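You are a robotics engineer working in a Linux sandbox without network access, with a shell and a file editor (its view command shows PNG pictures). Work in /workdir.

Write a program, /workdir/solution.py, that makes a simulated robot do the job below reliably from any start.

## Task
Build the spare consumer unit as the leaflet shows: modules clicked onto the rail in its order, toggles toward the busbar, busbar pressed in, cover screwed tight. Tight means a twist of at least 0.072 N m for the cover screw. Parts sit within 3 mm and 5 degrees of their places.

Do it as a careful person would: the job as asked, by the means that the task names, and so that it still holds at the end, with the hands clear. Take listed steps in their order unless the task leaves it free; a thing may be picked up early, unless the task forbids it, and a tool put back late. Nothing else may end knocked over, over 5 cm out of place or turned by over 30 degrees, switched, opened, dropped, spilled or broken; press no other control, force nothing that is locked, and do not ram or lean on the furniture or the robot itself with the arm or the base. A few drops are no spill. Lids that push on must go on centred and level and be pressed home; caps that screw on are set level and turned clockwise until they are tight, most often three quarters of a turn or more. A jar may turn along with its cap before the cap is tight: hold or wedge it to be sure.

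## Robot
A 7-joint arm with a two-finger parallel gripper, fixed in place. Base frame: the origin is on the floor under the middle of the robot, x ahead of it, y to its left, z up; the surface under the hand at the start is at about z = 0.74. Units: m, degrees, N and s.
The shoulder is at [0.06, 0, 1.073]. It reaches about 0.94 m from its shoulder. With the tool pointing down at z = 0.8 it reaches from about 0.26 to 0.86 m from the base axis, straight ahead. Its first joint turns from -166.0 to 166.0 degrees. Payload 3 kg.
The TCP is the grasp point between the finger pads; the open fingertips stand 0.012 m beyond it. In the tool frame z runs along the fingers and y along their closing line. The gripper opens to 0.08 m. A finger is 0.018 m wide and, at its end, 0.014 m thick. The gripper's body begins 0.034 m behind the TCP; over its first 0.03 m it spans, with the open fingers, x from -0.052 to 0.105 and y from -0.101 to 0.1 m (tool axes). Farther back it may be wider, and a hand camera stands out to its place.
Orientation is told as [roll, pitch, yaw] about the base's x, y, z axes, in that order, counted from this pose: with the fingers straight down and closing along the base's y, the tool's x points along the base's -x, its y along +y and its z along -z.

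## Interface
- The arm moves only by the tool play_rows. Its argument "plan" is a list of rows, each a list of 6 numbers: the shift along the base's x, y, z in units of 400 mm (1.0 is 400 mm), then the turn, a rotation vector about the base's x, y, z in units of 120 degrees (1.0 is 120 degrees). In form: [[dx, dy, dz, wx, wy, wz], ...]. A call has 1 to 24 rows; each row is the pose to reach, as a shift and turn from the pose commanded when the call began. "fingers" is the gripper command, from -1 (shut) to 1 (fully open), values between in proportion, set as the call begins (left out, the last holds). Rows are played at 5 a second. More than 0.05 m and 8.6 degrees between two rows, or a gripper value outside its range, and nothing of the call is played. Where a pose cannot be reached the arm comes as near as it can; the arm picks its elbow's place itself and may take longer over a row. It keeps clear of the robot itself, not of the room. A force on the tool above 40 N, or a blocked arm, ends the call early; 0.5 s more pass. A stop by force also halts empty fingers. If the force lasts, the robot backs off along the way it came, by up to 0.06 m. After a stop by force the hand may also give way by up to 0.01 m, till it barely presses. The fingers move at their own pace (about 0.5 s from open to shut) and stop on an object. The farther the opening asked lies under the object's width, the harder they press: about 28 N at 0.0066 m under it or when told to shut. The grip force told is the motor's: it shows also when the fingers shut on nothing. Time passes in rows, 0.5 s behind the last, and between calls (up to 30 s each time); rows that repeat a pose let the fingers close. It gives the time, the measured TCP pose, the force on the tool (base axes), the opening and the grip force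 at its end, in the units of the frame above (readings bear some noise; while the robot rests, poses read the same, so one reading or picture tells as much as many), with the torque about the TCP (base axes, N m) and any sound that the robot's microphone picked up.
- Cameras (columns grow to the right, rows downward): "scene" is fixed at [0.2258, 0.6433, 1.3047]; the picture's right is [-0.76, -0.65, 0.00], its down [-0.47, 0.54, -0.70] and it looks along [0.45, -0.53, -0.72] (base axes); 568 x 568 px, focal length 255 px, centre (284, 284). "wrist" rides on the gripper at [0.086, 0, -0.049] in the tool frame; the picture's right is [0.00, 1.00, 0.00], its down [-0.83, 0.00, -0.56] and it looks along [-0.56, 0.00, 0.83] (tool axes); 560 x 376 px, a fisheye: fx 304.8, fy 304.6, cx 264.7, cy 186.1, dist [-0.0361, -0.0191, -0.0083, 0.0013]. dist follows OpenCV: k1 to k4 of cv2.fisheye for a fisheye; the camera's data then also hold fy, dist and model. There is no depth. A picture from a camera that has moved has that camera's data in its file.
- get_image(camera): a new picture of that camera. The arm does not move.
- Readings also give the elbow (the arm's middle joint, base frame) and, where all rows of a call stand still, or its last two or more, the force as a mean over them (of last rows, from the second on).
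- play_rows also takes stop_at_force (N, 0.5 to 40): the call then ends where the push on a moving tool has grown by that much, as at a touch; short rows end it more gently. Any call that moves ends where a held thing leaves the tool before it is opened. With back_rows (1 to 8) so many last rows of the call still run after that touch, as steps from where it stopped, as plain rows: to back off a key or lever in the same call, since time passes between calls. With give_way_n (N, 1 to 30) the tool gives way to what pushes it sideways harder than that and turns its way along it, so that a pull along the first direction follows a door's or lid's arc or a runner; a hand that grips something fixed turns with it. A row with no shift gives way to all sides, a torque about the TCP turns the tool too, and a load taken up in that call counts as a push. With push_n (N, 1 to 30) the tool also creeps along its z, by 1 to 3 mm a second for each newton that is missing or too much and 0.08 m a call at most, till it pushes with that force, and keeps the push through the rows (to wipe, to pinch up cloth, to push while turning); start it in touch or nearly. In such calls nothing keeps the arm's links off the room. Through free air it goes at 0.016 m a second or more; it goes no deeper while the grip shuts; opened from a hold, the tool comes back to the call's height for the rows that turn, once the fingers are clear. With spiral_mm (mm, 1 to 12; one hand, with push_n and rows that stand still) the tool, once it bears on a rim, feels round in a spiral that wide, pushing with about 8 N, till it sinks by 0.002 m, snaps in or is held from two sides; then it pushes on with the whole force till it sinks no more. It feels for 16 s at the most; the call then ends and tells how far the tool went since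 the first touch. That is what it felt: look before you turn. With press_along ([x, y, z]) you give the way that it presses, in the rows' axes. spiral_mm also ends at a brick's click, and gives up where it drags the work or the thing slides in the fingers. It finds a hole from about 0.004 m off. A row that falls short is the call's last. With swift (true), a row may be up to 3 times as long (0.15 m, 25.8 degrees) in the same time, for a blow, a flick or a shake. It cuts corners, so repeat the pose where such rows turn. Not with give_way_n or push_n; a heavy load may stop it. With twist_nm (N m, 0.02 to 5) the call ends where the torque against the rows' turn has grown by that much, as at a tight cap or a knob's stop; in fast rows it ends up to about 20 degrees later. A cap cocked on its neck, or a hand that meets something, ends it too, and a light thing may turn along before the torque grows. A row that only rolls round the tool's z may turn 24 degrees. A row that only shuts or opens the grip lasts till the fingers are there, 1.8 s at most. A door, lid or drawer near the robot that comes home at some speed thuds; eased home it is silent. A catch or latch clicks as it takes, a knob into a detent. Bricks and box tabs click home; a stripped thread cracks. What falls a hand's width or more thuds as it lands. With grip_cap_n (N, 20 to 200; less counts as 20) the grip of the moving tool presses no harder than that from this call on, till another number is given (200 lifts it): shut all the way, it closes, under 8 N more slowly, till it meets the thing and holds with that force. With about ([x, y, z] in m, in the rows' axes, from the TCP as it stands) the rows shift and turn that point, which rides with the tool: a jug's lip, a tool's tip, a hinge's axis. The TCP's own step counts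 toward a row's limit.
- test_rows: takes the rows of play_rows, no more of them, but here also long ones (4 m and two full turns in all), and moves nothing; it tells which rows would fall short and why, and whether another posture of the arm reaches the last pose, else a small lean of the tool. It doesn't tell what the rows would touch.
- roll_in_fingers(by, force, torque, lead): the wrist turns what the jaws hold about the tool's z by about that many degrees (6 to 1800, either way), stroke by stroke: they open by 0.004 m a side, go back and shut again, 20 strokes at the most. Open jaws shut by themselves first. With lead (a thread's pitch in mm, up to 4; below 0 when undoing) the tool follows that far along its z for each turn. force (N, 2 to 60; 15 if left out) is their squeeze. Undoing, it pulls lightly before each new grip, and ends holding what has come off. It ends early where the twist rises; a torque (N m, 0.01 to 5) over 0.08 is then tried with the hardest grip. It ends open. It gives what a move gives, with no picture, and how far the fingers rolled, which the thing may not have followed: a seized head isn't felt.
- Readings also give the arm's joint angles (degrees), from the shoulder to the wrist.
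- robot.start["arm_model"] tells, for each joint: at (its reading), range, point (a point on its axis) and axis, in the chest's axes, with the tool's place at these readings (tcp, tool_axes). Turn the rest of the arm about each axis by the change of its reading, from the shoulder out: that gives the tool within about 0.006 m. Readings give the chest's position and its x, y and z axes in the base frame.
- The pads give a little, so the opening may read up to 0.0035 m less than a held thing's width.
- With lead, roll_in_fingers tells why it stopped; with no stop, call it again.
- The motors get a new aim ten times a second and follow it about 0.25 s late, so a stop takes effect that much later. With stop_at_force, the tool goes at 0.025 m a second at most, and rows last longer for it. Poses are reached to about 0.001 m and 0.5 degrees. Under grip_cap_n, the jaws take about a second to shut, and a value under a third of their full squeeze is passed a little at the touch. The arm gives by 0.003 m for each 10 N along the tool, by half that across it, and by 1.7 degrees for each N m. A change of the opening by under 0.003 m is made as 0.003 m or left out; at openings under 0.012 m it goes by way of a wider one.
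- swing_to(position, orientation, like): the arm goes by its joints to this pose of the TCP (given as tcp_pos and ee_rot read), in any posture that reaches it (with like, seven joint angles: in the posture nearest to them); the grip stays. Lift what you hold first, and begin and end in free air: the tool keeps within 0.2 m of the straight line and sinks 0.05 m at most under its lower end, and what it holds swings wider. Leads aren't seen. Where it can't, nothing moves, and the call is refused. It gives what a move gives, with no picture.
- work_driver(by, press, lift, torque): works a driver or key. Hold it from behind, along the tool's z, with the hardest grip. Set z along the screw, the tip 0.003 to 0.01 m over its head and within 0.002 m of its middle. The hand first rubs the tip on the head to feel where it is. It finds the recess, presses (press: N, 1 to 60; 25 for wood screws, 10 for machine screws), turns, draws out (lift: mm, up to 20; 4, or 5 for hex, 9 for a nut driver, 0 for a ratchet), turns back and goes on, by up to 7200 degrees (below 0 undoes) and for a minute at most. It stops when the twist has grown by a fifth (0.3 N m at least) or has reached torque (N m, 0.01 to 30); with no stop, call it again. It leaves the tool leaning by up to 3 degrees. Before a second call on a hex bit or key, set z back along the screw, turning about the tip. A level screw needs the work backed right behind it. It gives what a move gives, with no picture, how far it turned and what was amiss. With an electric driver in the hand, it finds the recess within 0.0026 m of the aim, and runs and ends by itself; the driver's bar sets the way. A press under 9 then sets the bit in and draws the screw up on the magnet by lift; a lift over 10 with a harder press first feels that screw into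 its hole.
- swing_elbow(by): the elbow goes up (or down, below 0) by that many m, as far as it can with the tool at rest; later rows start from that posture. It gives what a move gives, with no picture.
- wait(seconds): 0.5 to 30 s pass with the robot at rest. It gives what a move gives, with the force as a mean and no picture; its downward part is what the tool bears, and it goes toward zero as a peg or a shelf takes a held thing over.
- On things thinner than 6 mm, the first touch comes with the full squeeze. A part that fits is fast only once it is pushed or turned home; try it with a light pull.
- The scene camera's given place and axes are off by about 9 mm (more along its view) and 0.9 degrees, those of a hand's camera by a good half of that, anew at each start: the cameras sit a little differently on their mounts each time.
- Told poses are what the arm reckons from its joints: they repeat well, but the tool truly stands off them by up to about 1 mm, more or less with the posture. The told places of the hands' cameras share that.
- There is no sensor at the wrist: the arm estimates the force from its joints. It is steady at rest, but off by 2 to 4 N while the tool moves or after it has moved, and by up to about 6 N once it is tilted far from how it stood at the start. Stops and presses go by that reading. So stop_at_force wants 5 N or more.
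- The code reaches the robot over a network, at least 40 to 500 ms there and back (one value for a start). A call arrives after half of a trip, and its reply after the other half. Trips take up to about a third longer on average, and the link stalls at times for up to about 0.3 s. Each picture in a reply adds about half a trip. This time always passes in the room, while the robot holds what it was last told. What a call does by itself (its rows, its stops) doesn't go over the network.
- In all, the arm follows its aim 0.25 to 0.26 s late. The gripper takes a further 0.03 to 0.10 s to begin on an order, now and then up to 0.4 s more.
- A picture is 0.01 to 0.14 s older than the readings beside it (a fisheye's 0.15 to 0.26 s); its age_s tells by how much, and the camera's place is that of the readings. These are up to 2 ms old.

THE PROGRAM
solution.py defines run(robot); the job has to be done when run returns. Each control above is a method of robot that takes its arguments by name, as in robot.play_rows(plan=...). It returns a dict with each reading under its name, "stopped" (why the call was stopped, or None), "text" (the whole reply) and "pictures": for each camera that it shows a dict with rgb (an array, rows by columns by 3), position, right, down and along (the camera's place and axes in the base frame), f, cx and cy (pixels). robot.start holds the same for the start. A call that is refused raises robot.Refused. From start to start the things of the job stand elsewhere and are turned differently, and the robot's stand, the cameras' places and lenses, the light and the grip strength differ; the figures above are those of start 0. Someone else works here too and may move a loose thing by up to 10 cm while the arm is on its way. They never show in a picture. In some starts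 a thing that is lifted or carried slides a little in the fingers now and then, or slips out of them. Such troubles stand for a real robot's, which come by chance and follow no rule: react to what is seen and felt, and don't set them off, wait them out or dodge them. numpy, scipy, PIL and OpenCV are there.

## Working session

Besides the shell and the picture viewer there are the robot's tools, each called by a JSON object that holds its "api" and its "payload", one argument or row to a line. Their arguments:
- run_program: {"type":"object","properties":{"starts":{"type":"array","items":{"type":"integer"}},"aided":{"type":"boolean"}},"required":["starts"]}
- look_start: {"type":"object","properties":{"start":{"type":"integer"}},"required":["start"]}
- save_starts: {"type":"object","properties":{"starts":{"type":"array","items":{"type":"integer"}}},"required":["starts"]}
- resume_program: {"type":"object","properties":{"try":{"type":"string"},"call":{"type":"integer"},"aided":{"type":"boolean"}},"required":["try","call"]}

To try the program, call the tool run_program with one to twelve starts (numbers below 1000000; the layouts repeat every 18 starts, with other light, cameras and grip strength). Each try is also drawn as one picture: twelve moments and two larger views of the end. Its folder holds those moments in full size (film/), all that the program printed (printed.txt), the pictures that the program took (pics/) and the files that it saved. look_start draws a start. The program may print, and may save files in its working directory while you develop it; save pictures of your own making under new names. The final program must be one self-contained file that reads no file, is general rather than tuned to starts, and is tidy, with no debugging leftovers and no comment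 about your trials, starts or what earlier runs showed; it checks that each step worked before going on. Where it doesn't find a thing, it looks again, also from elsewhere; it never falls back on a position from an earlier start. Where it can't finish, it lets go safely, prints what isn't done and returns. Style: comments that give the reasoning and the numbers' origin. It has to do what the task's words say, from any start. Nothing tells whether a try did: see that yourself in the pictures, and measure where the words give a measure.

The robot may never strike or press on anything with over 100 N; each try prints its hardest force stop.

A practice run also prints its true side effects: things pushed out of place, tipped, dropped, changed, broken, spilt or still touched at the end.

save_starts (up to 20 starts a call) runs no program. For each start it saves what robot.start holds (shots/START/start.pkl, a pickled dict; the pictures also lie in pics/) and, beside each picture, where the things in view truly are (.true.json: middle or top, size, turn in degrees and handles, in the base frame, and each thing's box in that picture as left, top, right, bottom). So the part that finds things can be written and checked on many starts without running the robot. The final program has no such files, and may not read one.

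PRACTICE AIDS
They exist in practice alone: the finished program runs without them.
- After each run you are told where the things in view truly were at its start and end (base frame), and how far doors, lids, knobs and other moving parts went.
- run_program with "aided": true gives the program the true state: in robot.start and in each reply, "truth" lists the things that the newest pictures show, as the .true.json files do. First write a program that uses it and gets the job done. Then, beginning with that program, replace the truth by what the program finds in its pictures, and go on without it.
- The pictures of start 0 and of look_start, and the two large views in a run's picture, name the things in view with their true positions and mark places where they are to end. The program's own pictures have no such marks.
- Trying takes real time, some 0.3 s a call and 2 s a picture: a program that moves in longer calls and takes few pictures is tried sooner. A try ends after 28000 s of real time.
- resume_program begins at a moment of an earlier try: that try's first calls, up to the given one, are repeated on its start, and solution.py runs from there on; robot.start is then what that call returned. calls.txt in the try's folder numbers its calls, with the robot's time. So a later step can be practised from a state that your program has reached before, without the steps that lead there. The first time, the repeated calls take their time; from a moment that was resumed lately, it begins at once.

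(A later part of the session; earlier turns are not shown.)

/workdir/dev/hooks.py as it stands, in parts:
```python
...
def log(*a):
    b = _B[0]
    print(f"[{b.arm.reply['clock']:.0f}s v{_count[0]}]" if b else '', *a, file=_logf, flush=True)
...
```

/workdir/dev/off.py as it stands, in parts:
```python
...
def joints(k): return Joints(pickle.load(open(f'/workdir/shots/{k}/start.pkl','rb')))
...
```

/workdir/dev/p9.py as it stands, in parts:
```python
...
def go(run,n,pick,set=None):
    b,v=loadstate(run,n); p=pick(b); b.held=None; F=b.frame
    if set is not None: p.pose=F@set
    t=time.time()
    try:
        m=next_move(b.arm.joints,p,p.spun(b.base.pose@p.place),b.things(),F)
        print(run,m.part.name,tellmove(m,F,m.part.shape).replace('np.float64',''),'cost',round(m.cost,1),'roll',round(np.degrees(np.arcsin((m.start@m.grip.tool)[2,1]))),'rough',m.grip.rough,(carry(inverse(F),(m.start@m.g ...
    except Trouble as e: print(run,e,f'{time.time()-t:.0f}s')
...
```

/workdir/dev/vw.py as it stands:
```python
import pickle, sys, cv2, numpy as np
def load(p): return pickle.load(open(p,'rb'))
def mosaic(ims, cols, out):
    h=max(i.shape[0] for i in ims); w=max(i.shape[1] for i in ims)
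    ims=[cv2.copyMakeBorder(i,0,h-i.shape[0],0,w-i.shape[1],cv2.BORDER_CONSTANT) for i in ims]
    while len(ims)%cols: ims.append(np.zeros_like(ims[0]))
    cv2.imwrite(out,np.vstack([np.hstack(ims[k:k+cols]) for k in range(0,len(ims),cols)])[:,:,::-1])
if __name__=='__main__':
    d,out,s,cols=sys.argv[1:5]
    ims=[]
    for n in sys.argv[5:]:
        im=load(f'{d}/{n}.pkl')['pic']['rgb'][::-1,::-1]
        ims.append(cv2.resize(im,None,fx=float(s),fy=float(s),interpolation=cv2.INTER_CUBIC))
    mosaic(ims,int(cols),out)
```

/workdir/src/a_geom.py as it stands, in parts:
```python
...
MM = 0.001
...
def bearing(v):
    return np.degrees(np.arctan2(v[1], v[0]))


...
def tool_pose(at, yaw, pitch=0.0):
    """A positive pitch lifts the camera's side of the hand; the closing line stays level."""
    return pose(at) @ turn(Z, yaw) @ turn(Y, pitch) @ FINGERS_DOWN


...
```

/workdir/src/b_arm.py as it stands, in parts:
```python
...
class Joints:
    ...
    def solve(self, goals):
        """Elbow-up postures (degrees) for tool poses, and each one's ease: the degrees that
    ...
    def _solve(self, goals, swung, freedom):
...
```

```bash
cd /workdir; export OMP_NUM_THREADS=1; sed -n 215,222p src/d_find.py; cat dev/p9.py; grep -v "^ \|^<\|^$" runs/036_start60/log.txt | grep -v "sighting\|  measure" | sed 's/np.float64//g' | sed -n '/850s v82/,$p' | cut -c1-250 | head -30; cat src/a_geom.py | sed -n 95,315p
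```

```text
            weigh(guess)
    return max(fits, key=lambda f: f[0])


def find_leaflet(views, others, frame):
    """The leaflet leans back on its stand behind the board; the hand has to keep off it."""
    best = (0.0, None)
    views = best_views(Thing("leaflet", LEAFLET, frame @ shift(x=0.15) @ LEAFLET.rests[0]), views, others, 4)
from off import *
def go(run,n,pick,set=None):
    b,v=loadstate(run,n); p=pick(b); b.held=None; F=b.frame
    if set is not None: p.pose=F@set
    t=time.time()
    try:
        m=next_move(b.arm.joints,p,p.spun(b.base.pose@p.place),b.things(),F)
        print(run,m.part.name,tellmove(m,F,m.part.shape).replace('np.float64',''),'cost',round(m.cost,1),'roll',round(np.degrees(np.arcsin((m.start@m.grip.tool)[2,1]))),'rough',m.grip.rough,(carry(inverse(F),(m.start@m.grip.tool)[:3,3])*1e3).round(),f'{time.time()-t:.0f}s',flush=True)
    except Trouble as e: print(run,e,f'{time.time()-t:.0f}s')
if __name__=='__main__':
    go('034_start53',110,lambda b:b.modules[8])
    go('034_start38',30,lambda b:b.screws[1],pose((.1034,-.0715,-.0083))@turn(Z,28)@SCREW.rests[0]@pose(-SCREW.middle))
    go('034_start44',133,lambda b:b.screws[1])
    go('034_start47',40,lambda b:b.screws[0])
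    go('034_start47',127,lambda b:b.screws[0],pose((-.1934,-.478,-.012))@turn(X,180))
    go('034_start47',162,lambda b:b.screws[0])
    go('034_start47',157,lambda b:b.screws[0])
[850s v82] inspect 0.78 slid 1.0 [-0.  0. -0.] [0. 0. 0.]
[858s v82]   feel True (-129.3,233.1,3.6) up[-1.0, 0.0, -0.0] yaw-119.9 F [-0.6  0.2  1. ]
[866s v83] move busbar (-140.5,239.6,3.5) up[-1.0, 0.0, -0.0] yaw-119.9 (-127.1,261.6,12.6) y60 p0 -> (20.0,300.0,6.3) up[-1.0, 0.0, -0.0] yaw120.1 (32.4,277.4,15.4) y-60 p0 w26 cost 6.0 
[880s v84]   feel False (-127.1,262.2,17.7) y60 p-0 F [-0.6 -1.1  0.7]
[884s v84]   feel True (-127.2,261.8,12.0) y60 p0 F [-1.8 -0.4  1.1]
[888s v84]   lowered (-140.5,239.6,3.3) up[-1.0, 0.0, -0.0] yaw-119.9 (-127.1,261.6,12.4) y60 p0
[891s v84] take True w 0.016
[896s v85] inspect 0.78 slid 1.0 [-0.  0.  0.] [0. 0. 0.]
[904s v85]   feel True (9.3,293.9,2.9) up[-1.0, 0.0, 0.01] yaw120.1 F [-0.9  1.   1.3]
[912s v86] move busbar (24.5,302.3,4.2) up[-1.0, 0.0, 0.0] yaw121.0 (35.9,309.2,13.0) y31 p-0 -> (-20.0,330.0,4.2) up[-1.0, 0.0, 0.0] yaw-120.0 (-31.6,336.7,13.0) y150 p0 w28 cost 12.6 
[923s v87]   feel False (36.1,309.2,18.0) y31 p-0 F [-0.6  0.1  1.2]
[925s v87]   feel False (36.0,309.2,11.7) y31 p0 F [-3.8  1.1  5.9]
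[929s v87]   lowered (24.6,302.4,4.2) up[-1.0, 0.0, 0.0] yaw121.0 (35.9,310.1,12.4) y31 p0
[932s v88] take True w 0.0272
[938s v89] inspect 0.79 slid 1.0 [0. 0. 0.] [0. 0. 0.]
[945s v89]   feel True (-8.1,322.8,4.5) up[-1.0, -0.0, -0.0] yaw-120.0 F [ 0.  -0.3  1.9]
[954s v90] move busbar (-19.2,329.2,4.4) up[-1.0, -0.0, -0.0] yaw-120.0 (-31.8,336.4,16.0) y150 p45 -> (-35.3,10.0,54.7) up[-0.0, -0.0, 1.0] yaw-0.0 (-46.8,10.0,69.1) y-0 p-45 w28 cost 9.5 FINAL
[967s v91]   feel False (-30.3,336.5,20.8) y149 p45 F [-0.5 -0.7 -1.7]
[972s v91]   feel True (-30.9,336.7,14.8) y150 p45 F [ 0.1  0.5 -1.6]
[976s v91]   lowered (-18.1,328.9,4.0) up[-1.0, 0.0, -0.0] yaw-120.2 (-30.1,336.0,16.0) y149 p45
[979s v92] take True w 0.0268
[988s v93] inspect 0.78 slid 2.8 [-1.8 -0.1  2.2] [-0.3 -0.  -0.2]
[988s v93]   align (1.1,1.3,0.0) up[-0.0, -0.0, 1.0] yaw-0.0
[989s v93]     ! out of reach, approached as far as the arm can: row 2 (row 2: joint 6 at its end (1 is at the shoulder); short by 0.004 m and 0.0 degrees) F [-0.7  0.  -1.9] w 0.0268 q [26.3, 35.9, -47.5, 148.9, 1.3, -32.7, 37.3]
[989s v93]   feel False (-32.5,10.4,80.7) up[0.0, -0.0, 1.0] yaw0.3 F [-0.7  0.  -1.9]
[990s v93]     ! out of reach, approached as far as the arm can: row 1 (row 1: joint 6 at its end (1 is at the shoulder); short by 0.024 m and 0.0 degrees) F [ 0.  -0.4 -1.2] w 0.0268 q [25.9, 36.5, -47.1, 148.7, 1.3, -33.0, 37.6]
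[990s v93] move TROUBLE the arm fell 24 mm and 0 degrees short
[990s v93] mount_busbar TROUBLE the arm fell 24 mm and 0 degrees short
[990s v93] Traceback (most recent call last):
[1003s v93]   feel True (-150.8,307.4,2.7) up[-1.0, -0.0, -0.0] yaw59.8 F [-2.6  1.   2.8]
def tool_pose(at, yaw, pitch=0.0):
    """A positive pitch lifts the camera's side of the hand; the closing line stays level."""
    return pose(at) @ turn(Z, yaw) @ turn(Y, pitch) @ FINGERS_DOWN


def tool_yaw(m):
    return bearing(m[:3, 1]) - 90


def unrolled(m):
    """The pose of a thing that is round about its z, rolled so that its x is level."""
    return pose(m[:3, 3]) @ turn(Z, bearing(m[:3, 2]) + 90) @ turn(X, np.degrees(np.arccos(np.clip(m[2, 2], -1, 1))))


# ---------------------------------------------------------------------------- shapes

class Shape:
    """A solid of boxes (x0, x1, y0, y1, z0, z1, paint) and of cylinders along z
    (x, y, radius, z0, z1, paint), with drilled holes (x, y, radius, z). All in mm.
    It can rest on level ground when turned about its x by any of the angles in rests."""

    def __init__(self, boxes=(), cylinders=(), holes=(), step=2.5, rests=(0,)):
        self.rests = [turn(X, angle) for angle in rests]
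        self.boxes = np.sort(np.array([b[:6] for b in boxes], float).reshape(-1, 3, 2), 2) * MM
        self.cylinders = np.array([c[:5] for c in cylinders], float).reshape(-1, 5) * MM
        self.holes = np.array(holes, float).reshape(-1, 4) * MM
        self.paints = np.array([part[-1] for part in (*boxes, *cylinders)] + ["air"])
        self.step, self.round = step * MM, not boxes
        round_hulls = [[[x - r, x + r], [y - r, y + r], [z0, z1]]
                       for x, y, r, z0, z1 in self.cylinders]
        self.slices = self.hulls = np.concatenate([self.boxes, np.reshape(round_hulls, (-1, 3, 2))])
        self.low, self.high = self.hulls[:, :, 0].min(0), self.hulls[:, :, 1].max(0)
        self.middle = (self.low + self.high) / 2
        self.radius = np.linalg.norm(self.high - self.middle)
        self.edges, self.tangents = self._edges()
        self.skin, self.normals, self.skin_paints = self._skin()

    def _spread(self, low, high, step=None):
        count = max(1, int((high - low) / (step or self.step)))
        return low + (np.arange(count) + 0.5) / count * (high - low)

    def _ring(self, radius):
        angles = self._spread(0, 2 * np.pi, min(0.5, self.step / radius))
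        return np.stack([np.cos(angles), np.sin(angles), 0 * angles], 1)

    def _distances(self, points):
        """Signed distance of each point to each part."""
        p = points[:, None]
        over = np.maximum(self.boxes[:, :, 0] - p, p - self.boxes[:, :, 1])
        x, y, radius, z0, z1 = self.cylinders.T
        round_over = np.stack([np.hypot(p[..., 0] - x, p[..., 1] - y) - radius,
                               np.maximum(z0 - p[..., 2], p[..., 2] - z1)], 2)
        return np.hstack([np.linalg.norm(np.maximum(o, 0), axis=2) + np.minimum(o.max(2), 0)
                          for o in (over, round_over)])

    def distance(self, points):
        return self._distances(points).min(1)

    def paint_at(self, points):
        inside = self._distances(points) <= 0
        return self.paints[np.c_[inside, np.ones(len(points), bool)].argmax(1)]

    def _edges(self):
        """Points on the creases and paint borders, with the direction of each."""
        rows = []  # point, and the two directions across its edge
        for box, k in itertools.product(self.boxes, range(3)):
            i, j = (k + 1) % 3, (k + 2) % 3
            for a, b, c in itertools.product(box[i], box[j], self._spread(*box[k])):
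                rows.append((np.roll([c, a, b], k), np.eye(3)[i], np.eye(3)[j]))
        for x, y, radius, z0, z1 in self.cylinders:
            # Probed 2 mm to each side, the small steps that stand for a taper are no edges.
            rows += [(e * radius + (x, y, z), 20 * e, Z) for z in (z0, z1) for e in self._ring(radius)]
        p, a, b = np.array(rows).transpose(1, 0, 2)
        around = np.stack([self.paint_at(p + 0.1 * MM * (s * a + t * b))
                           for s in (1, -1) for t in (1, -1)], 1)
        air = (around == "air").sum(1)
        kinds = np.array([len(set(row)) for row in around])
        real = (air % 2 == 1) | ((air == 2) & (kinds == 3))
        points, tangents = [p[real]], [unit(np.cross(a, b))[real]]
        for x, y, radius, z in self.holes:
            points.append(self._ring(radius) * radius + (x, y, z))
            tangents.append(np.cross(Z, self._ring(radius)))
        return np.vstack(points), np.vstack(tangents)

    def _skin(self):
        """Points on the faces, with their normals and paints."""
        rows = []
        for box, k, side in itertools.product(self.boxes, range(3), (0, 1)):
            across = [self._spread(*box[(k + n) % 3], 2 * self.step) for n in (1, 2)]
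            rows += [(np.roll([box[k, side], a, b], k), np.eye(3)[k] * (2 * side - 1))
                     for a, b in itertools.product(*across)]
        for x, y, radius, z0, z1 in self.cylinders:
            rows += [(e * radius + (x, y, z), e) for e in self._ring(radius)[::2]
                     for z in self._spread(z0, z1, 2 * self.step)]
            rows += [((x, y, z0), -Z), ((x, y, z1), Z)]
        p, n = np.array(rows).transpose(1, 0, 2)
        bare = self.distance(p + 0.1 * MM * n) > 0
        return p[bare], n[bare], self.paint_at(p[bare] - 0.1 * MM * n[bare])

    def outline(self, eye):
        """The edges, and the contours that the cylinders show to an eye at this place."""
        points, tangents = [self.edges], [self.tangents]
        for x, y, radius, z0, z1 in self.cylinders:
            toward = eye[:2] - (x, y)
            half = np.arccos(min(1.0, radius / np.linalg.norm(toward)))
            z = self._spread(z0, z1)
            for angle in np.arctan2(toward[1], toward[0]) + np.array([half, -half]):
                side = np.array([np.cos(angle), np.sin(angle), 0]) * radius * 1.005 + (x, y, 0)
                points.append(side + z[:, None] * Z)
                tangents.append(np.tile(Z, (len(z), 1)))
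        return np.vstack(points), np.vstack(tangents)

    def depth(self, eye, rays):
        """How far each ray from the eye runs before it meets the solid."""
        if len(rays) > 4000:  # in parts, to spare memory
            return np.concatenate([self.depth(eye, part) for part in np.array_split(rays, len(rays) // 2000)])
        rays = np.where(np.abs(rays) < 1e-9, 1e-9, rays)
        a, b = ((self.hulls[:, :, side] - eye) / rays[:, None] for side in (0, 1))
        near, far = np.minimum(a, b).max(2), np.maximum(a, b).min(2)
        if len(self.cylinders):
            off = eye[:2] - self.cylinders[:, :2]
            qa, qb = (rays[:, :2] ** 2).sum(1)[:, None], rays[:, :2] @ off.T
            root = np.sqrt(np.maximum(qb ** 2 - qa * ((off ** 2).sum(1) - self.cylinders[:, 2] ** 2), 0))
            first = len(self.boxes)
            near[:, first:] = np.maximum(near[:, first:], (-qb - root) / qa)
            far[:, first:] = np.minimum(far[:, first:], (-qb + root) / qa)
        return np.where((near < far) & (near > 0), near, np.inf).min(1)


# The parts' sizes in mm, as measured on the parts themselves.
BOTH = (1, -1)
PITCH = 18 * MM          # of the modules on the rail; a module is 0.5 mm narrower
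SEAT = 6.5 * MM          # a clicked module's foot over the board: rail 11.5 less notch 5
POST_Y = 113 * MM        # the threaded posts, and the cover's holes
POST_TOP = 69 * MM
COVER_TOP = 36.7 * MM    # over the cover's skirt; the plate is 3 mm thick
PLATE = 72 * MM          # the cover's top face once it rests on the posts
CORNER = np.array([-169.8, -167.7, 6]) * MM  # between the board and the end of the screws' block
BENCH = -12 * MM         # the board's thickness

BASE = Shape(
    boxes=[(-75, 75, -128, 128, 0, 3.9, "white")]
    + [(72 * s, 75 * s, -128, 128, 3.9, 41.8, "white") for s in BOTH]
    + [(-72, 72, 125 * s, 128 * s, 3.9, 41.8, "white") for s in BOTH]
    + [(-17, 17, -103, 103, 3.9, 11.3, "steel")]
    + [(-13.8, 13.8, 99.6 * s, 103 * s, 11.3, 21.3, "grey") for s in BOTH]
    + [(54.3, 66.2, 12.2 * s, 95.7 * s, 3.9, 24.6, "green" if s > 0 else "blue") for s in BOTH]
    + [(56, 64, 14 * s, 93.8 * s, 24.6, 32.2, "brass") for s in BOTH],
    cylinders=[(0, 113 * s, 5.95, 3.9, 68.9, "steel") for s in BOTH]
    + [(64 * s, 117 * t, 3.9, 3.9, 68, "steel") for s in BOTH for t in BOTH],
    holes=[(0, 113 * s, 2.6, 68.9) for s in BOTH], step=3.5)

# The board, with its two yellow rims, the busbar's slotted rest and the screws' block.
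BOARD = Shape(
    boxes=[(-197.8, 97.8, -430, 430, -12, 0, "board")]
    + [(-197.8, 97.8, 422.8 * s, 430 * s, 0, 7, "yellow") for s in BOTH]
    + [(-150 + 1.6 * s, -150 + 11.9 * s, -49.8, 49.8, 0, 11.8, "wood") for s in BOTH]
    + [(-181.8, -157.8, -250.1, -170.2, 0, 15.7, "wood")],
    holes=[(-169.8, y, 2.75, 15.7) for y in (-233, -187.2)], step=5)

BENCH_TOP = (-0.248, 0.37, -0.6, 0.6)  # x and y, in the board frame

# An A3 sheet that leans back; in thin slices, its slope shows in a map of heights.
LEAFLET = Shape([(0, 3, -210, 210, 0, 297, "white")], step=6)
LEAFLET.slices = np.array([[(0, 3), (-210, 210), (z, z + 2)] for z in range(0, 297, 2)]) * MM
LEAFLET.rests = [shift(z=5 * MM) @ turn(Y, 30)]

COVER = Shape(
    boxes=[(23 * s, 78.3 * s, -131.4, 131.4, 33.7, 36.7, "white") for s in BOTH]
    + [(-23, 23, 99.5 * s, 131.4 * s, 33.7, 36.7, "white") for s in BOTH]
    + [(75.5 * s, 78.3 * s, -131.4, 131.4, 0, 33.7, "white") for s in BOTH]
    + [(-75.5, 75.5, 128.5 * s, 131.4 * s, 0, 33.7, "white") for s in BOTH]
    + [(40.3 * s, 51.7 * s, -44.5, 44.5, 36.7, 51.4, "grey") for s in BOTH],
    holes=[(0, 113 * s, 2.85, 36.7) for s in BOTH], step=3.5)

BUSBAR = Shape(
    boxes=[(-4.2, 4.2, -69.8, 69.8, 8.8, 16.8, "orange"), (-4.2, 4.2, -13.9, 13.9, 16.8, 25.8, "orange")]
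    + [(-0.8, 0.8, y - 3, y + 3, 0, 8.8, "copper") for y in range(-63, 64, 18)], step=1.5)
BUSBAR.rests = [turn(Y, 90)]

# The screw's origin is the top of its head, the driver's is its tip; z runs to head and butt.
SCREW = Shape(cylinders=[(0, 0, 4.3, -4, 0, "steel"), (0, 0, 2.35, -18, -4, "steel")], step=1, rests=(81,))
SCREW_RINGS = np.array([(r * np.cos(a), r * np.sin(a), z) for r, z in ((4, 0), (4.4, -4.2), (2.5, -4), (2.3, -18.2))
                        for a in np.radians(range(0, 360, 24))]) * MM
DRIVER = Shape(cylinders=[(0, 0, *section) for section in (
    (2.5, 1, 104, "steel"), (11.5, 104, 106, "orange"), (12.7, 106, 128, "orange"), (13.2, 128, 134, "black"),
    (14.3, 134, 143, "black"), (15.4, 143, 160, "black"), (16, 160, 189, "black"), (15.8, 189, 195, "orange"),
    (14.4, 195, 199, "orange"), (12.5, 199, 202, "orange"), (10.6, 202, 204, "orange"))], step=2, rests=(87,))


def module_shape(units, nose, toggle):
    """A module on its foot, x along its length; slot and toggle are at the end toward -x."""
    half = 9 * units - 0.27
    boxes = [(18 * s, 42 * s, -half, half, 0, 5.2, "white") for s in BOTH]
    boxes += [(-42, 42, -half, half, 5.2, 33, "white"), (-42, -37, -half, half, 33, 44.1, "white"),
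              (-34, 42, -half, half, 33, 44.1, "white"), (-22.4, 22.4, -half, half, 44.1, 68, nose)]
    if toggle:
        boxes.append((-15.3, -9.5, 2.7 - half, half - 2.7, 68, 75.3, toggle))
    return Shape(boxes, step=2, rests=(0, 90, -90))


class Thing:
    """A shape and where it is; the pose is None until it has been found."""

    def __init__(self, name, shape, where=None):
        self.name, self.shape, self.pose = name, shape, where

    def placed(self, where):
        return Thing(self.name, self.shape, where)

    @property
    def middle(self):
        return carry(self.pose, self.shape.middle)

    def distance(self, points):
        return self.shape.distance(carry(inverse(self.pose), points))

    def depth(self, eye, rays):
        return self.shape.depth(carry(inverse(self.pose), eye), rays @ self.pose[:3, :3])
```

```bash
cd /workdir; export OMP_NUM_THREADS=1; cat > dev/q1.py <<'E'
from off import *
import json
def base_of(k):
    for r in sorted(glob.glob('/workdir/runs/0[23]*_start*'),reverse=True):
        if int(r.split('start')[1])%18==k and len(glob.glob(r+'/v*.pkl'))>25:
            d=pickle.load(open(r+'/v024.pkl','rb'))
            if d.get('board') is not None: return d['board']
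if __name__=='__main__':
  print(joints(0).limits.tolist())
  for k in range(18):
    J=joints(k); B=base_of(k)
    if B is None: print(k,'none'); continue
    out=[]
    for lean in (25,30,35,40,45,50):
        t=B@tool_pose(np.array([-46,9,69])*MM,0,-lean)
        a,e=J.solve([t]); a0,e0=J._solve(np.array([t]),0,np.array([1,1,.1,1,1,1,1]))
        out.append(f"{lean}:{e[0]:.0f}/{e0[0]:.0f}")
        if lean==40: q=a[0].round().tolist()
    print(k,B[:3,3].round(3),round(bearing(B[:3,0])),' '.join(out),q)
E
./o q1.py; grep -h "busbar.*FINAL" runs/03[0-6]*/log.txt | sed 's/.*->//; s/np.float64//g' | awk '{print $(NF-4),$(NF-5)}' | sort | uniq -c | sort -rn | head -20
```

```text
[[-164.0, 164.0], [-99.0, 99.0], [-100.0, 100.0], [32.0, 174.0], [-164.0, 164.0], [-33.0, 179.0], [-209.0, 119.0]]
0 [0.598 0.249 0.752] 0 25:22/22 30:8/4 35:8/-1 40:8/-1 45:8/-1 50:8/-1 [77.0, 40.0, -41.0, 141.0, 11.0, -22.0, 39.0]
1 [0.351 0.564 0.752] 45 25:39/39 30:15/15 35:8/-1 40:8/-1 45:8/-1 50:8/-1 [102.0, 39.0, -32.0, 135.0, 8.0, -24.0, 29.0]
2 [0.352 0.493 0.753] 45 25:20/21 30:8/-1 35:8/-1 40:8/-1 45:8/-1 50:8/-1 [-13.0, 55.0, 68.0, 138.0, -132.0, 49.0, 106.0]
3 [0.598 0.2   0.752] 0 25:19/19 30:8/-1 35:8/-1 40:8/-1 45:8/-1 50:8/-1 [106.0, 68.0, -64.0, 132.0, 127.0, 22.0, -51.0]
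4 [0.352 0.494 0.753] 45 25:20/21 30:8/-1 35:8/-1 40:8/-1 45:8/-1 50:8/-1 [-13.0, 55.0, 68.0, 138.0, -132.0, 49.0, 106.0]
5 [0.599 0.199 0.753] 0 25:19/19 30:8/-1 35:8/-1 40:8/-1 45:8/-1 50:8/-1 [105.0, 68.0, -64.0, 132.0, 127.0, 22.0, -51.0]
6 [ 0.565 -0.282  0.753] -45 25:22/22 30:8/-1 35:8/-1 40:8/-1 45:8/-1 50:8/-1 [-100.0, 55.0, 67.0, 138.0, -131.0, 50.0, 107.0]
7 none
8 [0.352 0.564 0.753] 45 25:39/39 30:16/16 35:8/-1 40:8/-1 45:8/-1 50:8/-1 [101.0, 39.0, -32.0, 135.0, 8.0, -24.0, 29.0]
9 [0.423 0.564 0.753] 45 25:37/37 30:29/31 35:8/2 40:8/-1 45:8/-1 50:8/-1 [85.0, 39.0, -24.0, 129.0, 4.0, -23.0, 22.0]
10 none
11 [0.388 0.528 0.752] 45 25:35/35 30:9/10 35:8/-1 40:8/-1 45:8/-1 50:8/-1 [-8.0, 58.0, 65.0, 130.0, -130.0, 47.0, 101.0]
12 none
13 none
14 none
15 none
16 none
17 [0.565 0.494 0.752] 45 25:34/34 30:26/26 35:18/18 40:11/11 45:8/3 50:8/-1 [45.0, 40.0, -0.0, 123.0, 0.0, -22.0, -0.0]
     31 p50 y180
     31 p-15 y-0
     11 p-45 y-0
      6 p-50 y-0
      2 p-35 y-0
      1 p45 y180
      1 p-40 y0
      1 p-40 y-0
```

```bash
cd /workdir; for d in runs/0[23][0-9]_start*; do [ -f $d/log.txt ] || continue; python3 - $d <<'E'
import sys,re
L=open(sys.argv[1]+'/log.txt').read().replace('np.float64','').split('\n')
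mv=[i for i,l in enumerate(L) if 'move busbar' in l]
if not mv: sys.exit()
done=[i for i,l in enumerate(L) if 'DONE mount_busbar' in l]
end=done[0] if done else len(L)
last=[i for i in mv if i<end][-1]
m=re.findall(r'y(-?\d+) p(-?\d+)',L[last])
post=[l.split('posture')[1] for l in L[last:end] if 'posture [' in l]
tr=[l.split('TROUBLE')[1][:40] for l in L[mv[0]:end] if 'mount_busbar TROUBLE' in l]
print(sys.argv[1][5:],int(sys.argv[1].split('start')[1])%18,'OK' if done else 'FAIL',len([i for i in mv if i<end]),m,[p.replace('.0','') for p in post[-2:]],tr[:1],sum('test' in l for l in L[mv[0]:end]))
E
done
```

```text
032_start18 0 FAIL 2 [('-6', '0'), ('0', '-0')] [] [] 0
033_start18 0 FAIL 2 [('-6', '0'), ('150', '-0')] [' [44, 21, -23, 135, -118, 4, -38]', ' [52, -4, -62, 146, -5, 52, 3]'] [] 0
034_start36 0 OK 2 [('150', '45'), ('-0', '-45')] [] [] 0
034_start41 5 OK 2 [('60', '40'), ('-0', '-50')] [' [112, 73, -68, 134, 139, 20, -58]', ' [86, 44, -63, 124, 56, 49, -14]'] [] 0
034_start44 8 OK 2 [('-16', '32'), ('-0', '-45')] [] [] 0
034_start45 9 OK 1 [('-175', '42'), ('-0', '-40')] [' [36, 17, 21, 142, -154, 22, -23]'] [] 0
034_start47 11 OK 3 [('151', '45'), ('-0', '-45')] [] [' the fingers met something on their way '] 0
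035_start60 6 FAIL 2 [('118', '0'), ('120', '0')] [] [' stopped in row 4: the held thing left t'] 0
036_start38 2 FAIL 69 [('0', '-15'), ('180', '50')] [] [' the fingers missed the busbar'] 0
036_start44 8 OK 1 [('-17', '36'), ('-0', '-35')] [] [] 0
036_start47 11 OK 7 [('90', '45'), ('-0', '-45')] [] [' the fingers met something on their way '] 0
036_start53 17 OK 3 [('-31', '50'), ('0', '-40')] [] [' the fingers missed the busbar'] 0
036_start55 1 OK 2 [('150', '45'), ('-0', '-45')] [] [] 0
036_start57 3 FAIL 1 [('66', '0'), ('120', '0')] [] [' there is no way to take the busbar'] 0
036_start60 6 FAIL 9 [('150', '45'), ('-0', '-45')] [] [' the fingers missed the busbar'] 0
```

```bash
cd /workdir; for r in 036_start47 036_start53 034_start47 034_start41; do echo == $r; grep -v "^ \|^<\|^$" runs/$r/log.txt | grep -v "sighting\|  measure\|lowered\|align\|freed" | sed 's/np.float64//g; s/-0\.0/0/g; s/ up\[-1.0, 0.0, 0.0\]//g; s/ up\[-1.0, 0, 0.0\]//g;s/ up\[-1.0, 0.0, 0\]//g; s/ up\[-1.0, 0, 0\]//g' | sed -n '/move busbar/,/DONE mount_busbar/p' | cut -c1-190 | head -36; done
```

```text
== 036_start47
[1219s v138] move busbar (-207.4,-102.2,3.3) up[-0.98, 0.12, -0.18] yaw-59.3 (-220.5,-109.1,9.5) y31 p-10 -> (-150.0,180.0,4.2) yaw-120.0 (-161.6,186.7,13.0) y-30 p0 w28 cost 14.1 
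[1232s v139]   feel True (-221.6,-109.5,15.6) y30 p-12 F [0.8 0.7 1.3]
[1232s v139] lower_to TROUBLE the fingers met something on their way to the busbar
[1232s v139] take TROUBLE the fingers met something on their way to the busbar
[1232s v139] mount_busbar TROUBLE the fingers met something on their way to the busbar
[1239s v140] move busbar (-208.6,-103.2,1.9) up[-0.97, 0.12, -0.21] yaw-59.8 (-210.7,-103.2,10.4) y122 p7 -> (-140.0,240.0,4.2) yaw-120.0 (-140.0,240.0,13.0) y60 p-0 w26 cost 15.9 
[1252s v141]   feel False (-211.4,-104.0,15.6) y122 p7 F [0.3 1.6 1.4]
[1256s v141]   feel True (-211.5,-102.8,8.8) y122 p7 F [ 0.6  0.3 -0.9]
[1263s v142] take True w 0.0253
[1267s v143] inspect 0.75 slid 0.6 [0. 0. 0.] [0. 0. 0.]
[1274s v143]   feel True (-128.4,233.7,4.1) yaw-120.1 F [2.3 1.  1.4]
[1280s v144] move busbar (-139.6,240.1,4.1) yaw-120.1 (-152.0,247.4,15.6) y150 p45 -> (-35.2,9.5,54.7) up[0, 0.0, 1.0] yaw0 (-46.8,9.5,69.1) y-0 p-45 w28 cost 9.5 FINAL
[1293s v145]   feel False (-152.0,247.8,20.8) y150 p45 F [-0.6  0.8 -0.2]
[1297s v145]   feel True (-151.5,247.9,15.4) y150 p45 F [0.  0.3 1.9]
[1304s v146] take True w 0.0268
[1312s v147] inspect 0.79 slid 1.4 [-0.  0. -0.] [0. 0. 0.]
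[1314s v147]   feel False (-34.9,9.2,55.8) up[0.0, 0, 1.0] yaw0.0 F [ 0.3  0.6 -0.1]
[1315s v147]     ! out of reach, approached as far as the arm can: row 1 (row 1: joint 6 at its end (1 is at the shoulder); short by 0.003 m and 0.0 degrees) F [ 0.3  0.7 -0.1] w 0.0268 q [9
[1319s v147]     ! out of reach, approached as far as the arm can: row 3 (row 3: joint 6 at its end (1 is at the shoulder); short by 0.004 m and 0.0 degrees) F [ 0.3  0.7 -0.6] w 0.0268 q [9
[1319s v147]   feel False (-34.7,10.1,53.4) up[01, 0, 1.0] yaw0 F [ 0.3  0.7 -0.6]
[1324s v147]     ! out of reach, approached as far as the arm can: row 2 (row 2: joint 6 at its end (1 is at the shoulder); short by 0.003 m and 0.0 degrees) F [-0.7  0.6  0. ] w 0.0268 q [1
[1324s v147]   feel False (-36.4,10.1,53.2) up[01, 0, 1.0] yaw-0.1 F [-0.7  0.6  0. ]
[1328s v147]     ! out of reach, approached as far as the arm can: row 1 (row 1: joint 6 at its end (1 is at the shoulder); short by 0.004 m and 0.0 degrees) F [-0.7  1.2 -0.6] w 0.0268 q [9
[1328s v147]   feel False (-33.7,10.0,55.6) up[0, 0, 1.0] yaw0 F [-0.7  1.2 -0.6]
[1333s v147]     ! out of reach, approached as far as the arm can: row 3 (row 3: joint 6 at its end (1 is at the shoulder); short by 0.003 m and 0.0 degrees) F [-2.3  2.5  1.1] w 0.0268 q [9
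[1333s v147]   feel False (-36.6,10.2,52.8) up[0, 0, 1.0] yaw0 F [-2.3  2.5  1.1]
[1338s v147]     ! out of reach, approached as far as the arm can: row 4 (row 4: joint 6 at its end (1 is at the shoulder); short by 0.004 m and 0.0 degrees) F [0.5 0.6 0.5] w 0.0268 q [102.
[1338s v147]   feel False (-33.4,10.2,50.7) up[0, 0, 1.0] yaw-0.4 F [0.5 0.6 0.5]
[1344s v147]     ! out of reach, approached as far as the arm can: row 4 (row 4: joint 6 at its end (1 is at the shoulder); short by 0.003 m and 0.0 degrees) F [0.2 0.2 0. ] w 0.0268 q [102.
[1344s v147]   feel False (-37.1,10.2,51.7) up[01, 0, 1.0] yaw-0.5 F [0.2 0.2 0. ]
[1348s v147]     ! out of reach, approached as far as the arm can: row 3 (row 3: joint 6 at its end (1 is at the shoulder); short by 0.003 m and 0.0 degrees) F [-2.1  0.4  0.2] w 0.0268 q [1
[1348s v147]   feel False (-32.0,9.4,51.8) up[01, 0, 1.0] yaw-0.1 F [-2.1  0.4  0.2]
[1349s v147]     ! out of reach, approached as far as the arm can: row 1 (row 1: joint 6 at its end (1 is at the shoulder); short by 0.003 m and 0.0 degrees) F [-1.7  0.   1.5] w 0.0268 q [1
[1353s v147]     ! out of reach, approached as far as the arm can: row 3 (row 3: joint 6 at its end (1 is at the shoulder); short by 0.004 m and 0.0 degrees) F [-1.2  0.6  0. ] w 0.0268 q [1
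[1353s v147]   feel False (-38.5,9.8,53.7) up[01, 0, 1.0] yaw-0.1 F [-1.2  0.6  0. ]
[1358s v147]     ! out of reach, approached as far as the arm can: row 3 (row 3: joint 6 at its end (1 is at the shoulder); short by 0.003 m and 0.0 degrees) F [-2.4  1.4  0.8] w 0.0268 q [9
== 036_start53
[946s v108] move busbar (-187.3,104.1,4.2) yaw98.6 (-174.1,106.1,13.0) y9 p0 -> (-140.0,240.0,4.2) yaw60.0 (-128.4,233.3,13.0) y-30 p0 w28 cost 7.7 
[955s v109]   feel False (-173.1,105.5,18.6) y9 p0 F [-0.4  0.5  1.1]
[959s v109]   feel True (-173.3,105.6,11.8) y8 p0 F [-0.5  0.   1.3]
[965s v110] take True w 0.027
[968s v111] inspect 0.73 slid 0.8 [0. 0. 0.] [0. 0. 0.]
[974s v111]   feel True (-151.2,246.7,3.7) yaw59.9 F [-0.6 -0.6  1.9]
[981s v112] move busbar (-140.1,240.2,3.7) yaw59.9 (-169.7,198.3,15.4) y60 p-30 -> (-140.0,240.0,4.2) yaw60.0 (-169.5,198.0,15.9) y60 p-30 w17 cost 18.4 
[990s v113]   feel False (-169.6,199.2,21.3) y60 p-30 F [ 0.5 -0.1  0.9]
[994s v113]   feel True (-169.3,199.0,14.6) y59 p-30 F [ 0.3 -0.2  1.8]
[999s v113] take TROUBLE the fingers missed the busbar
[999s v113] mount_busbar TROUBLE the fingers missed the busbar
[1006s v113]     ! out of reach, approached as far as the arm can: row 1 F [-0.5 -1.3  0. ] w 0.0151 q [23.5, 20.0, 42.1, 134.7, 41.3, 10.1, -82.9]
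[1009s v114] move busbar (-141.9,244.8,4.2) up[1.0, 0.0, 0.0] yaw-121.2 (-129.5,237.3,15.5) y-31 p50 -> (-35.2,9.2,54.7) up[0.0, 0.0, 1.0] yaw-180.0 (-46.5,9.2,69.2) y0 p-40 w28 cost 4.4 FIN
[1020s v115]   feel False (-130.2,237.6,16.6) y-31 p47 F [-1.   0.1  2.7]
[1026s v116] take True w 0.0267
[1030s v117] inspect 0.7 slid 1.8 [-1.3 -0.4  1.2] [-0.   0.1 -0. ]
[1033s v117]   feel False (-33.8,9.6,53.9) up[0.0, 0.0, 1.0] yaw179.6 F [0.4 0.2 1.1]
[1041s v117]   feel True (-34.5,9.1,43.0) up[0, 0, 1.0] yaw179.7 F [ 0.6 -2.   1.4]
[1052s v117]   feel True (-34.2,10.3,81.3) y-0 p0 F [-1.  -0.6  1.9]
[1052s v117]   touch 1.4
[1060s v117]     ! heard: snap F [-2.9 -2.6 23.8] w 0.0 q 
[1061s v117]   press True (-34.4,10.2,79.9) y-0 p-0 F [-1.2 -0.7  4.3]
[1062s v117] DONE mount_busbar catches 10
== 034_start47
[986s v109] move busbar (-207.8,-103.6,2.1) up[-0.97, 0.13, -0.19] yaw-59.1 (-221.0,-110.5,8.0) y31 p-11 -> (-150.0,180.0,4.2) yaw-120.0 (-161.6,186.7,13.0) y-30 p-0 w28 cost 10.2 
[999s v110]   feel True (-222.1,-110.4,15.4) y30 p-12 F [ 1.6  0.1 -0.1]
[999s v110] lower_to TROUBLE the fingers met something on their way to the busbar
[999s v110] take TROUBLE the fingers met something on their way to the busbar
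[999s v110] mount_busbar TROUBLE the fingers met something on their way to the busbar
[1006s v111] move busbar (-208.7,-103.5,2.1) up[-0.97, 0.12, -0.21] yaw-59.8 (-210.8,-103.5,10.6) y122 p7 -> (-140.0,240.0,4.2) yaw-120.0 (-140.0,240.0,13.0) y60 p-0 w26 cost 10.9 
[1018s v112]   feel False (-210.6,-103.6,11.1) y122 p7 F [ 2.1 -0.5  0. ]
[1025s v113] take True w 0.0253
[1029s v114] inspect 0.77 slid 1.9 [ 0.6 -0.4 -1.2] [-1.5  0.9  0.5]
[1036s v114]   feel True (-127.9,233.8,5.9) yaw-119.8 F [0.6 0.  2.6]
[1042s v115] move busbar (-138.4,241.2,4.2) yaw-119.1 (-151.0,248.2,15.8) y151 p45 -> (-35.4,9.4,54.7) up[0, 0.0, 1.0] yaw0 (-46.9,9.4,69.1) y-0 p-45 w28 cost 4.5 FINAL
[1054s v116]   feel False (-150.9,248.1,21.0) y151 p45 F [-0.5 -0.3  2.2]
[1058s v116]   feel True (-151.3,247.7,15.5) y151 p45 F [-1.2  1.3  1.7]
[1065s v117] take True w 0.0268
[1073s v118] inspect 0.8 slid 1.7 [ 0.2 -0.9 -0.5] [-0.3 -3.9 -0.1]
[1075s v118]   feel False (-34.4,10.0,54.8) up[0, 0, 1.0] yaw0.2 F [1.4 0.9 0.4]
[1083s v118]   feel True (-35.2,9.5,44.0) up[0.0, 0, 1.0] yaw-0.4 F [ 0.  -2.6  0.3]
[1095s v118]   feel True (-33.9,10.7,81.1) y-0 p-0 F [-0.2 -0.8  1.3]
[1095s v118]   touch 1.2
[1101s v118]     ! heard: snap F [-1.4 -5.2 21.8] w 0.0 q 
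[1102s v118]   press True (-34.3,11.0,80.0) y-0 p-0 F [-0.3 -1.7  1.1]
[1103s v118] DONE mount_busbar catches 10
== 034_start41
[849s v79] move busbar (-174.2,-70.5,4.2) yaw121.1 (-162.7,-63.6,13.0) y31 p-0 -> (-80.0,210.0,4.2) yaw150.0 (-73.3,221.6,13.0) y60 p0 w28 cost 9.1 
[859s v80]   feel False (-162.5,-62.9,14.6) y31 p-3 F [-0.6  0.3  2.5]
[867s v81] take True w 0.027
[871s v82] inspect 0.67 slid 0.6 [ 0.  0. -0.] [0. 0. 0.]
[878s v82]   feel True (-86.7,199.0,6.2) yaw149.8 F [-0.7 -0.3  3. ]
[884s v83] move busbar (-79.8,209.0,4.2) yaw149.8 (-72.4,221.6,15.9) y60 p40 -> (-35.0,9.4,54.7) up[0.0, 0.0, 1.0] yaw0 (-46.7,9.4,69.3) y-0 p-50 w28 cost 4.5 FINAL
[895s v84]   feel False (-72.8,221.3,21.1) y60 p40 F [-2.6 -0.4  2. ]
[897s v84]   feel False (-71.7,222.4,14.6) y60 p40 F [-2.2 -0.5  6.9]
[904s v85] take True w 0.0265
[911s v85]     posture [112.0, 73.0, -68.0, 134.0, 139.0, 20.0, -58.0]
[911s v86] inspect 0.68 slid 1.6 [ 1.7  0.2 -0.7] [-0.4 -6.4 -0. ]
[914s v86]   feel False (-34.1,12.0,54.9) up[0, 0.0, 1.0] yaw-0.5 F [ 0.7 -1.5  2. ]
[922s v86]   feel True (-34.6,11.1,48.2) up[0.0, 0, 1.0] yaw-0.1 F [-0.6 -0.9  2. ]
[937s v86]   feel True (-35.6,10.3,45.1) up[01, 0.0, 1.0] yaw-0.2 F [-3.1 -2.1  2.4]
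[945s v86]     ! out of reach, approached as far as the arm can: row 1 F [ 2.2 -1.5  1.7] w 0.0 q [88.8, 39.3, -55.9, 124.0, 160.4, 0.0, -110.8]
[949s v86]     posture [86.0, 44.0, -63.0, 124.0, 56.0, 49.0, -14.0]
[954s v86]   feel True (-34.0,11.0,81.1) y-0 p0 F [-1.1 -0.2  1.9]
[954s v86]   touch 1.2
[960s v86]     ! heard: snap F [-5.8 -1.6 25.8] w 0.0 q 
[961s v86]   press True (-34.3,11.1,80.0) y-0 p0 F [-1.3 -0.2  2.1]
[963s v86] DONE mount_busbar catches 10
```

```bash
cd /workdir; grep -v "^ \|^<\|^$" runs/036_start44/log.txt | grep -v "sighting\|  measure\|lowered\|freed" | sed 's/np.float64//g; s/-0\.0\b/0/g; s/ up\[0, 0.99, 0.16\]//g' | sed -n '/DONE mount_busbar/,$p' | awk '/    tip/{n++; if(n>3) next} !/    tip/{n=0} {print}' | cut -c1-190 | head -100
```

```text
[783s v94] DONE mount_busbar catches 10
[792s v96]   screw 1 0.93 (-136.6,-124.6,3.7) up[0.0, 0.99, 0.16] yaw159.6
[796s v97]   screw 2 0.91 (-136.7,-124.3,3.7) up[0.0, 0.99, 0.16] yaw160.4
[796s v97] move cover screw (-136.7,-124.3,3.7) up[0.0, 0.99, 0.16] yaw160.4 (-139.8,-123.2,13.1) y-20 p-2 -> (-150.0,100.0,5.7) up[0.03, 0.99, 0.16] yaw-149.6 (-152.6,98.5,15.2) y30 p-0 w19
[805s v98]   screw 3 0.92 (-136.7,-124.2,3.7) up[0.0, 0.99, 0.16] yaw160.3
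[808s v98]   feel False (-139.7,-122.9,18.2) y-20 p-2 F [-0.8 -2.   0.9]
[812s v98]   feel True (-139.6,-122.8,11.9) y-20 p-2 F [-1.8 -0.2  0.2]
[817s v98] take True w 0.017
[820s v99] inspect 0.77 slid 1.0 [0. 0. 0.] [0. 0. 0.]
[826s v99]   feel True (-154.7,108.1,4.1) up[0.03, 0.99, 0.16] yaw-149.4 F [-0.1  0.   0.4]
[835s v101]   screw 1 0.93 (-150.1,99.7,3.7) up[0.0, 0.99, 0.16] yaw-149.2
[839s v102]   screw 2 0.91 (-150.2,99.8,3.7) up[0.0, 0.99, 0.16] yaw-149.9
[839s v102] move cover screw (-150.2,99.8,3.7) up[0.0, 0.99, 0.16] yaw-149.9 (-152.9,104.6,16.3) y120 p25 -> (-140.0,270.0,3.7) yaw0.0 (-140.0,264.6,16.3) y-90 p25 w8 cost 2.3 
[844s v103]   screw 3 0.9 (-150.3,100.0,3.7) up[0.0, 0.99, 0.16] yaw-149.6
[847s v103]   feel False (-153.5,104.9,21.6) y121 p25 F [-1.1  1.3 -0.4]
[849s v103]   feel False (-153.4,105.0,14.3) y120 p25 F [ 1.1 -1.2  4.1]
[854s v103] take True w 0.0076
[863s v104] inspect 0.77 slid 1.0 [-0.  0.  0.] [0. 0. 0.]
[868s v104]   feel True (-140.2,261.7,3.6) up[0.0, 0.99, 0.16] yaw1.0 F [-2.6 -0.2  0. ]
[881s v105]   align (-0.4,-0.1,0) up[0, 0, 1.0] yaw-0.1
[884s v106] move cover (9.7,-288.2,25.7) up[0.0, 0, 1.0] yaw0.0 (55.7,-288.2,52.5) y90 p0 -> (-0.4,-0.1,61.0) up[0, 0, 1.0] yaw-0.1 (45.6,-0.2,87.8) y90 p0 w11 cost 0.0 FINAL
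[894s v107]   feel False (56.5,-286.9,52.7) y90 p0 F [-1.4 -0.2 -0.9]
[899s v108] take True w 0.0117
[903s v109] inspect 0.8 slid 0.4 [-0.  0. -0.] [0. 0. 0.]
[907s v109]   feel False (-0.3,0.6,45.6) up[0, 0, 1.0] yaw-0.5 F [ 0.5 -0.6 -2.7]
[914s v109]   feel True (-0.4,-0.1,35.8) up[0, 0.0, 1.0] yaw0.1 F [ 0.6  3.6 -1.4]
[919s v109]   press False (-0.2,0,35.4) up[0.0, 0.0, 1.0] yaw0.1 F [ 0.6  4.2 -0.4]
[923s v109] DONE mount_cover catches 10
[928s v111]   screw 1 0.9 (-140.6,272.9,3.7) yaw-1.2
[932s v112]   screw 2 0.8 (-141.3,273.0,3.7) yaw-0.9
[932s v112] move cover screw (-141.3,273.0,3.7) yaw-0.9 (-141.5,259.9,14.6) y89 p0 -> (-140.0,370.0,3.7) yaw-90.0 (-153.1,370.0,14.6) y0 p0 w8 cost 7.9 
[937s v113]   screw 3 0.8 (-141.5,272.9,3.7) yaw-0.7
[940s v113]   feel False (-141.7,258.7,15.0) y89 p0 F [-0.3  0.  -0.1]
[946s v113] take True w 0.0076
[950s v114] inspect 0.8 slid 0.4 [ 0.  0. -0.] [0. 0. 0.]
[956s v114]   feel True (-148.4,370.2,5.0) up[0.0, 0.99, 0.15] yaw-90.3 F [-1.4 -1.2 -2.2]
[963s v116]   screw 1 0.92 (-138.1,369.8,3.7) up[0.0, 0.99, 0.16] yaw-92.1
[967s v117]   screw 2 0.89 (-138.5,370.0,3.7) up[0.0, 0.99, 0.16] yaw-92.3
[967s v117] move cover screw (-138.5,370.0,3.7) up[0.0, 0.99, 0.16] yaw-92.3 (-149.0,370.4,15.9) y178 p50 -> (-0.2,112.9,76.0) up[0.0, 0, 1.0] yaw-45.1 (7.1,120.2,88.2) y-135 p-31 w8 cost 3.
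[973s v118]   screw 3 0.88 (-138.8,370.0,3.7) up[0.0, 0.99, 0.16] yaw-92.0
[976s v118]   feel False (-150.0,370.2,20.7) y178 p50 F [-2.   0.6 -1.1]
[978s v118]   feel False (-149.6,370.5,13.9) y178 p50 F [-1.4 -0.8  3.3]
[983s v118] take True w 0.0074
[986s v119] inspect 0.8 slid 0.4 [0. 0. 0.] [0. 0. 0.]
[986s v119]   align (-0.9,-1.8,0.0) up[0, 0, 1.0] yaw-0.1
[991s v119]   feel True (4.9,110.6,92.2) up[0, 0.0, 1.0] yaw-45.2 F [-1.4 -0.1  0.1]
[991s v119]     tip [  5.6 112.4  74.2] [-1.4 -0.1  0.1] 0.0074
[991s v119]     tip [  5.6 112.4  74.2] [-1.4 -0.1  0.1] 0.0074
[993s v119]     tip [ -0.8 112.6  74.4] [-2.2 -0.2  1.9] 0.0074
[1029s v119]   feel True (0.3,112.0,89.3) up[0, 0, 1.0] yaw-45.1 F [-0.7  2.7 -3.1]
[1029s v119]     tip [  1.  113.8  71.3] [-0.7  2.7 -3.1] 0.0074
[1029s v119]   peck [1. 2.] (3.6, 1.5, 0.7)
[1029s v119]     tip [  1.  113.8  71.3] [-0.7  2.7 -3.1] 0.0074
[1029s v119]     tip [  1.  113.8  71.3] [-0.7  2.7 -3.1] 0.0074
[1031s v119]     tip [  1.2 115.   70.8] [-1.1  2.1  1.3] 0.0074
[1042s v119]   feel True (0.9,113.2,83.7) up[0, 0.01, 1.0] yaw-45.0 F [ 0.4  2.5 -1.9]
[1042s v119]     tip [  1.6 115.1  65.7] [ 0.4  2.5 -1.9] 0.0074
[1042s v119]   peck [1.3 1.6] (2.1, 1.1, 0.5)
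[1054s v120]   screw 1 0.84 (-2.3,112.5,78.5) up[0, 0.0, 1.0] yaw0.0
[1058s v121]   screw 2 0.83 (-0.9,112.8,72.3) up[0.0, 0.17, 0.99] yaw135.6
[1066s v122]   screw 3 0.78 (-1.2,113.0,72.2) up[0.0, 0.16, 0.99] yaw111.9
[1076s v123]   screw 4 0.79 (-1.2,112.9,72.7) up[0.0, 0.17, 0.99] yaw121.5
[1076s v123] DONE set_screw cover screw catches 10
[1088s v125]   screw 1 0.92 (105.3,-289.9,-8.3) up[0.0, 0.99, 0.16] yaw137.3
[1092s v126]   screw 2 0.85 (105.1,-289.7,-8.3) up[0.0, 0.99, 0.16] yaw137.2
[1092s v126] move cover screw (105.1,-289.7,-8.3) up[0.0, 0.99, 0.16] yaw137.2 (111.1,-289.7,0.8) y180 p-0 -> (-50.0,-370.0,5.7) up[0.0, 0.99, 0.16] yaw107.2 (-44.8,-373.0,14.8) y150 p-0 w19
[1101s v127]   screw 3 0.8 (104.8,-289.9,-8.3) up[0.0, 0.99, 0.16] yaw138.0
[1105s v127]   feel False (111.9,-289.9,5.3) y180 p0 F [-1.5 -0.8 -1.3]
[1108s v127]   feel True (111.4,-290.2,0.5) y180 p-0 F [ 0.8  0.1 -1.3]
[1114s v127] take True w 0.0078
[1116s v128] inspect 0.8 slid 0.4 [-0. -0.  0.] [0. 0. 0.]
[1122s v128]   feel True (-41.6,-366.8,5.5) yaw107.1 F [-1.6 -1.5  0.3]
[1134s v130]   screw 1 0.92 (-44.9,-376.1,3.7) yaw59.8
[1138s v131]   screw 2 0.92 (-45.1,-375.9,3.7) yaw60.9
[1138s v131] move cover screw (-45.1,-375.9,3.7) yaw60.9 (-33.7,-382.3,14.6) y-29 p0 -> (-50.0,-370.0,3.7) up[0.0, 0.99, 0.16] yaw90.0 (-36.9,-370.0,14.6) y0 p0 w8 cost 6.4 
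[1145s v132]   screw 3 0.88 (-45.0,-375.9,3.7) yaw60.9
[1149s v132]   feel False (-32.7,-382.4,15.2) y-29 p0 F [-0.1 -0.6 -0.1]
[1154s v132] take True w 0.0076
[1155s v132]     ! stopped in row 3: the held thing left the tool; the commanded pose is now the measured one F [-0.9 -0.7 -1.8] w 0.0 q [23.2, 31.8, 3.7, 115.6, -4.0, 32.8, 4.1]
[1155s v132] move TROUBLE stopped in row 3: the held thing left the tool; the commanded pose is now the measured one
[1155s v132] travel TROUBLE stopped in row 3: the held thing left the tool; the commanded pose is now the measured one
[1155s v132] insert TROUBLE stopped in row 3: the held thing left the tool; the commanded pose is now the measured one
[1155s v132] set_screw TROUBLE stopped in row 3: the held thing left the tool; the commanded pose is now the measured one
[1176s v137]   screw 1 0.91 (-32.5,-377.5,3.7) yaw85.8
[1180s v138]   screw 2 0.9 (-32.4,-377.1,3.7) yaw86.9
[1186s v140]   screw 1 0.91 (-32.5,-377.5,3.7) yaw87.3
[1190s v141]   screw 2 0.91 (-32.6,-377.2,3.7) yaw87.3
[1190s v141] move cover screw (-32.6,-377.2,3.7) yaw87.3 (-19.5,-377.8,14.6) y-3 p0 -> (-50.0,-370.0,3.7) up[0.0, 0.99, 0.16] yaw90.0 (-36.9,-370.0,14.6) y0 p0 w8 cost 6.4 
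[1196s v142]   screw 3 0.89 (-32.5,-377.1,3.7) yaw87.5
[1200s v142]   feel False (-18.8,-377.4,14.8) y-3 p0 F [-1.4 -1.1  0.1]
[1203s v142] take True w 0.0076
[1204s v143] inspect 0.8 slid 0.4 [0. 0. 0.] [0. 0. 0.]
[1210s v143]   feel True (-41.4,-370.1,5.1) up[0.01, 0.99, 0.15] yaw90.1 F [-0.9 -1.4  0.8]
[1217s v145]   screw 1 0.91 (-51.1,-370.6,3.7) yaw88.8
[1221s v146]   screw 2 0.9 (-51.1,-370.2,3.7) yaw88.8
[1221s v146] move cover screw (-51.1,-370.2,3.7) yaw88.8 (-40.6,-370.4,15.9) y-1 p50 -> (-1.1,-114.8,76.0) up[0.0, 0, 1.0] yaw-135.1 (6.2,-122.1,88.2) y135 p-31 w8 cost 2.4 FINAL
[1225s v147]   screw 3 0.9 (-51.0,-370.4,3.7) yaw88.9
[1229s v147]   feel False (-40.2,-370.8,21.3) y-1 p50 F [-3.1 -1.2 -1.1]
[1231s v147]   feel False (-40.4,-370.6,14.3) y-1 p50 F [-6.4  0.3  3.4]
[1236s v147] take True w 0.0076
```

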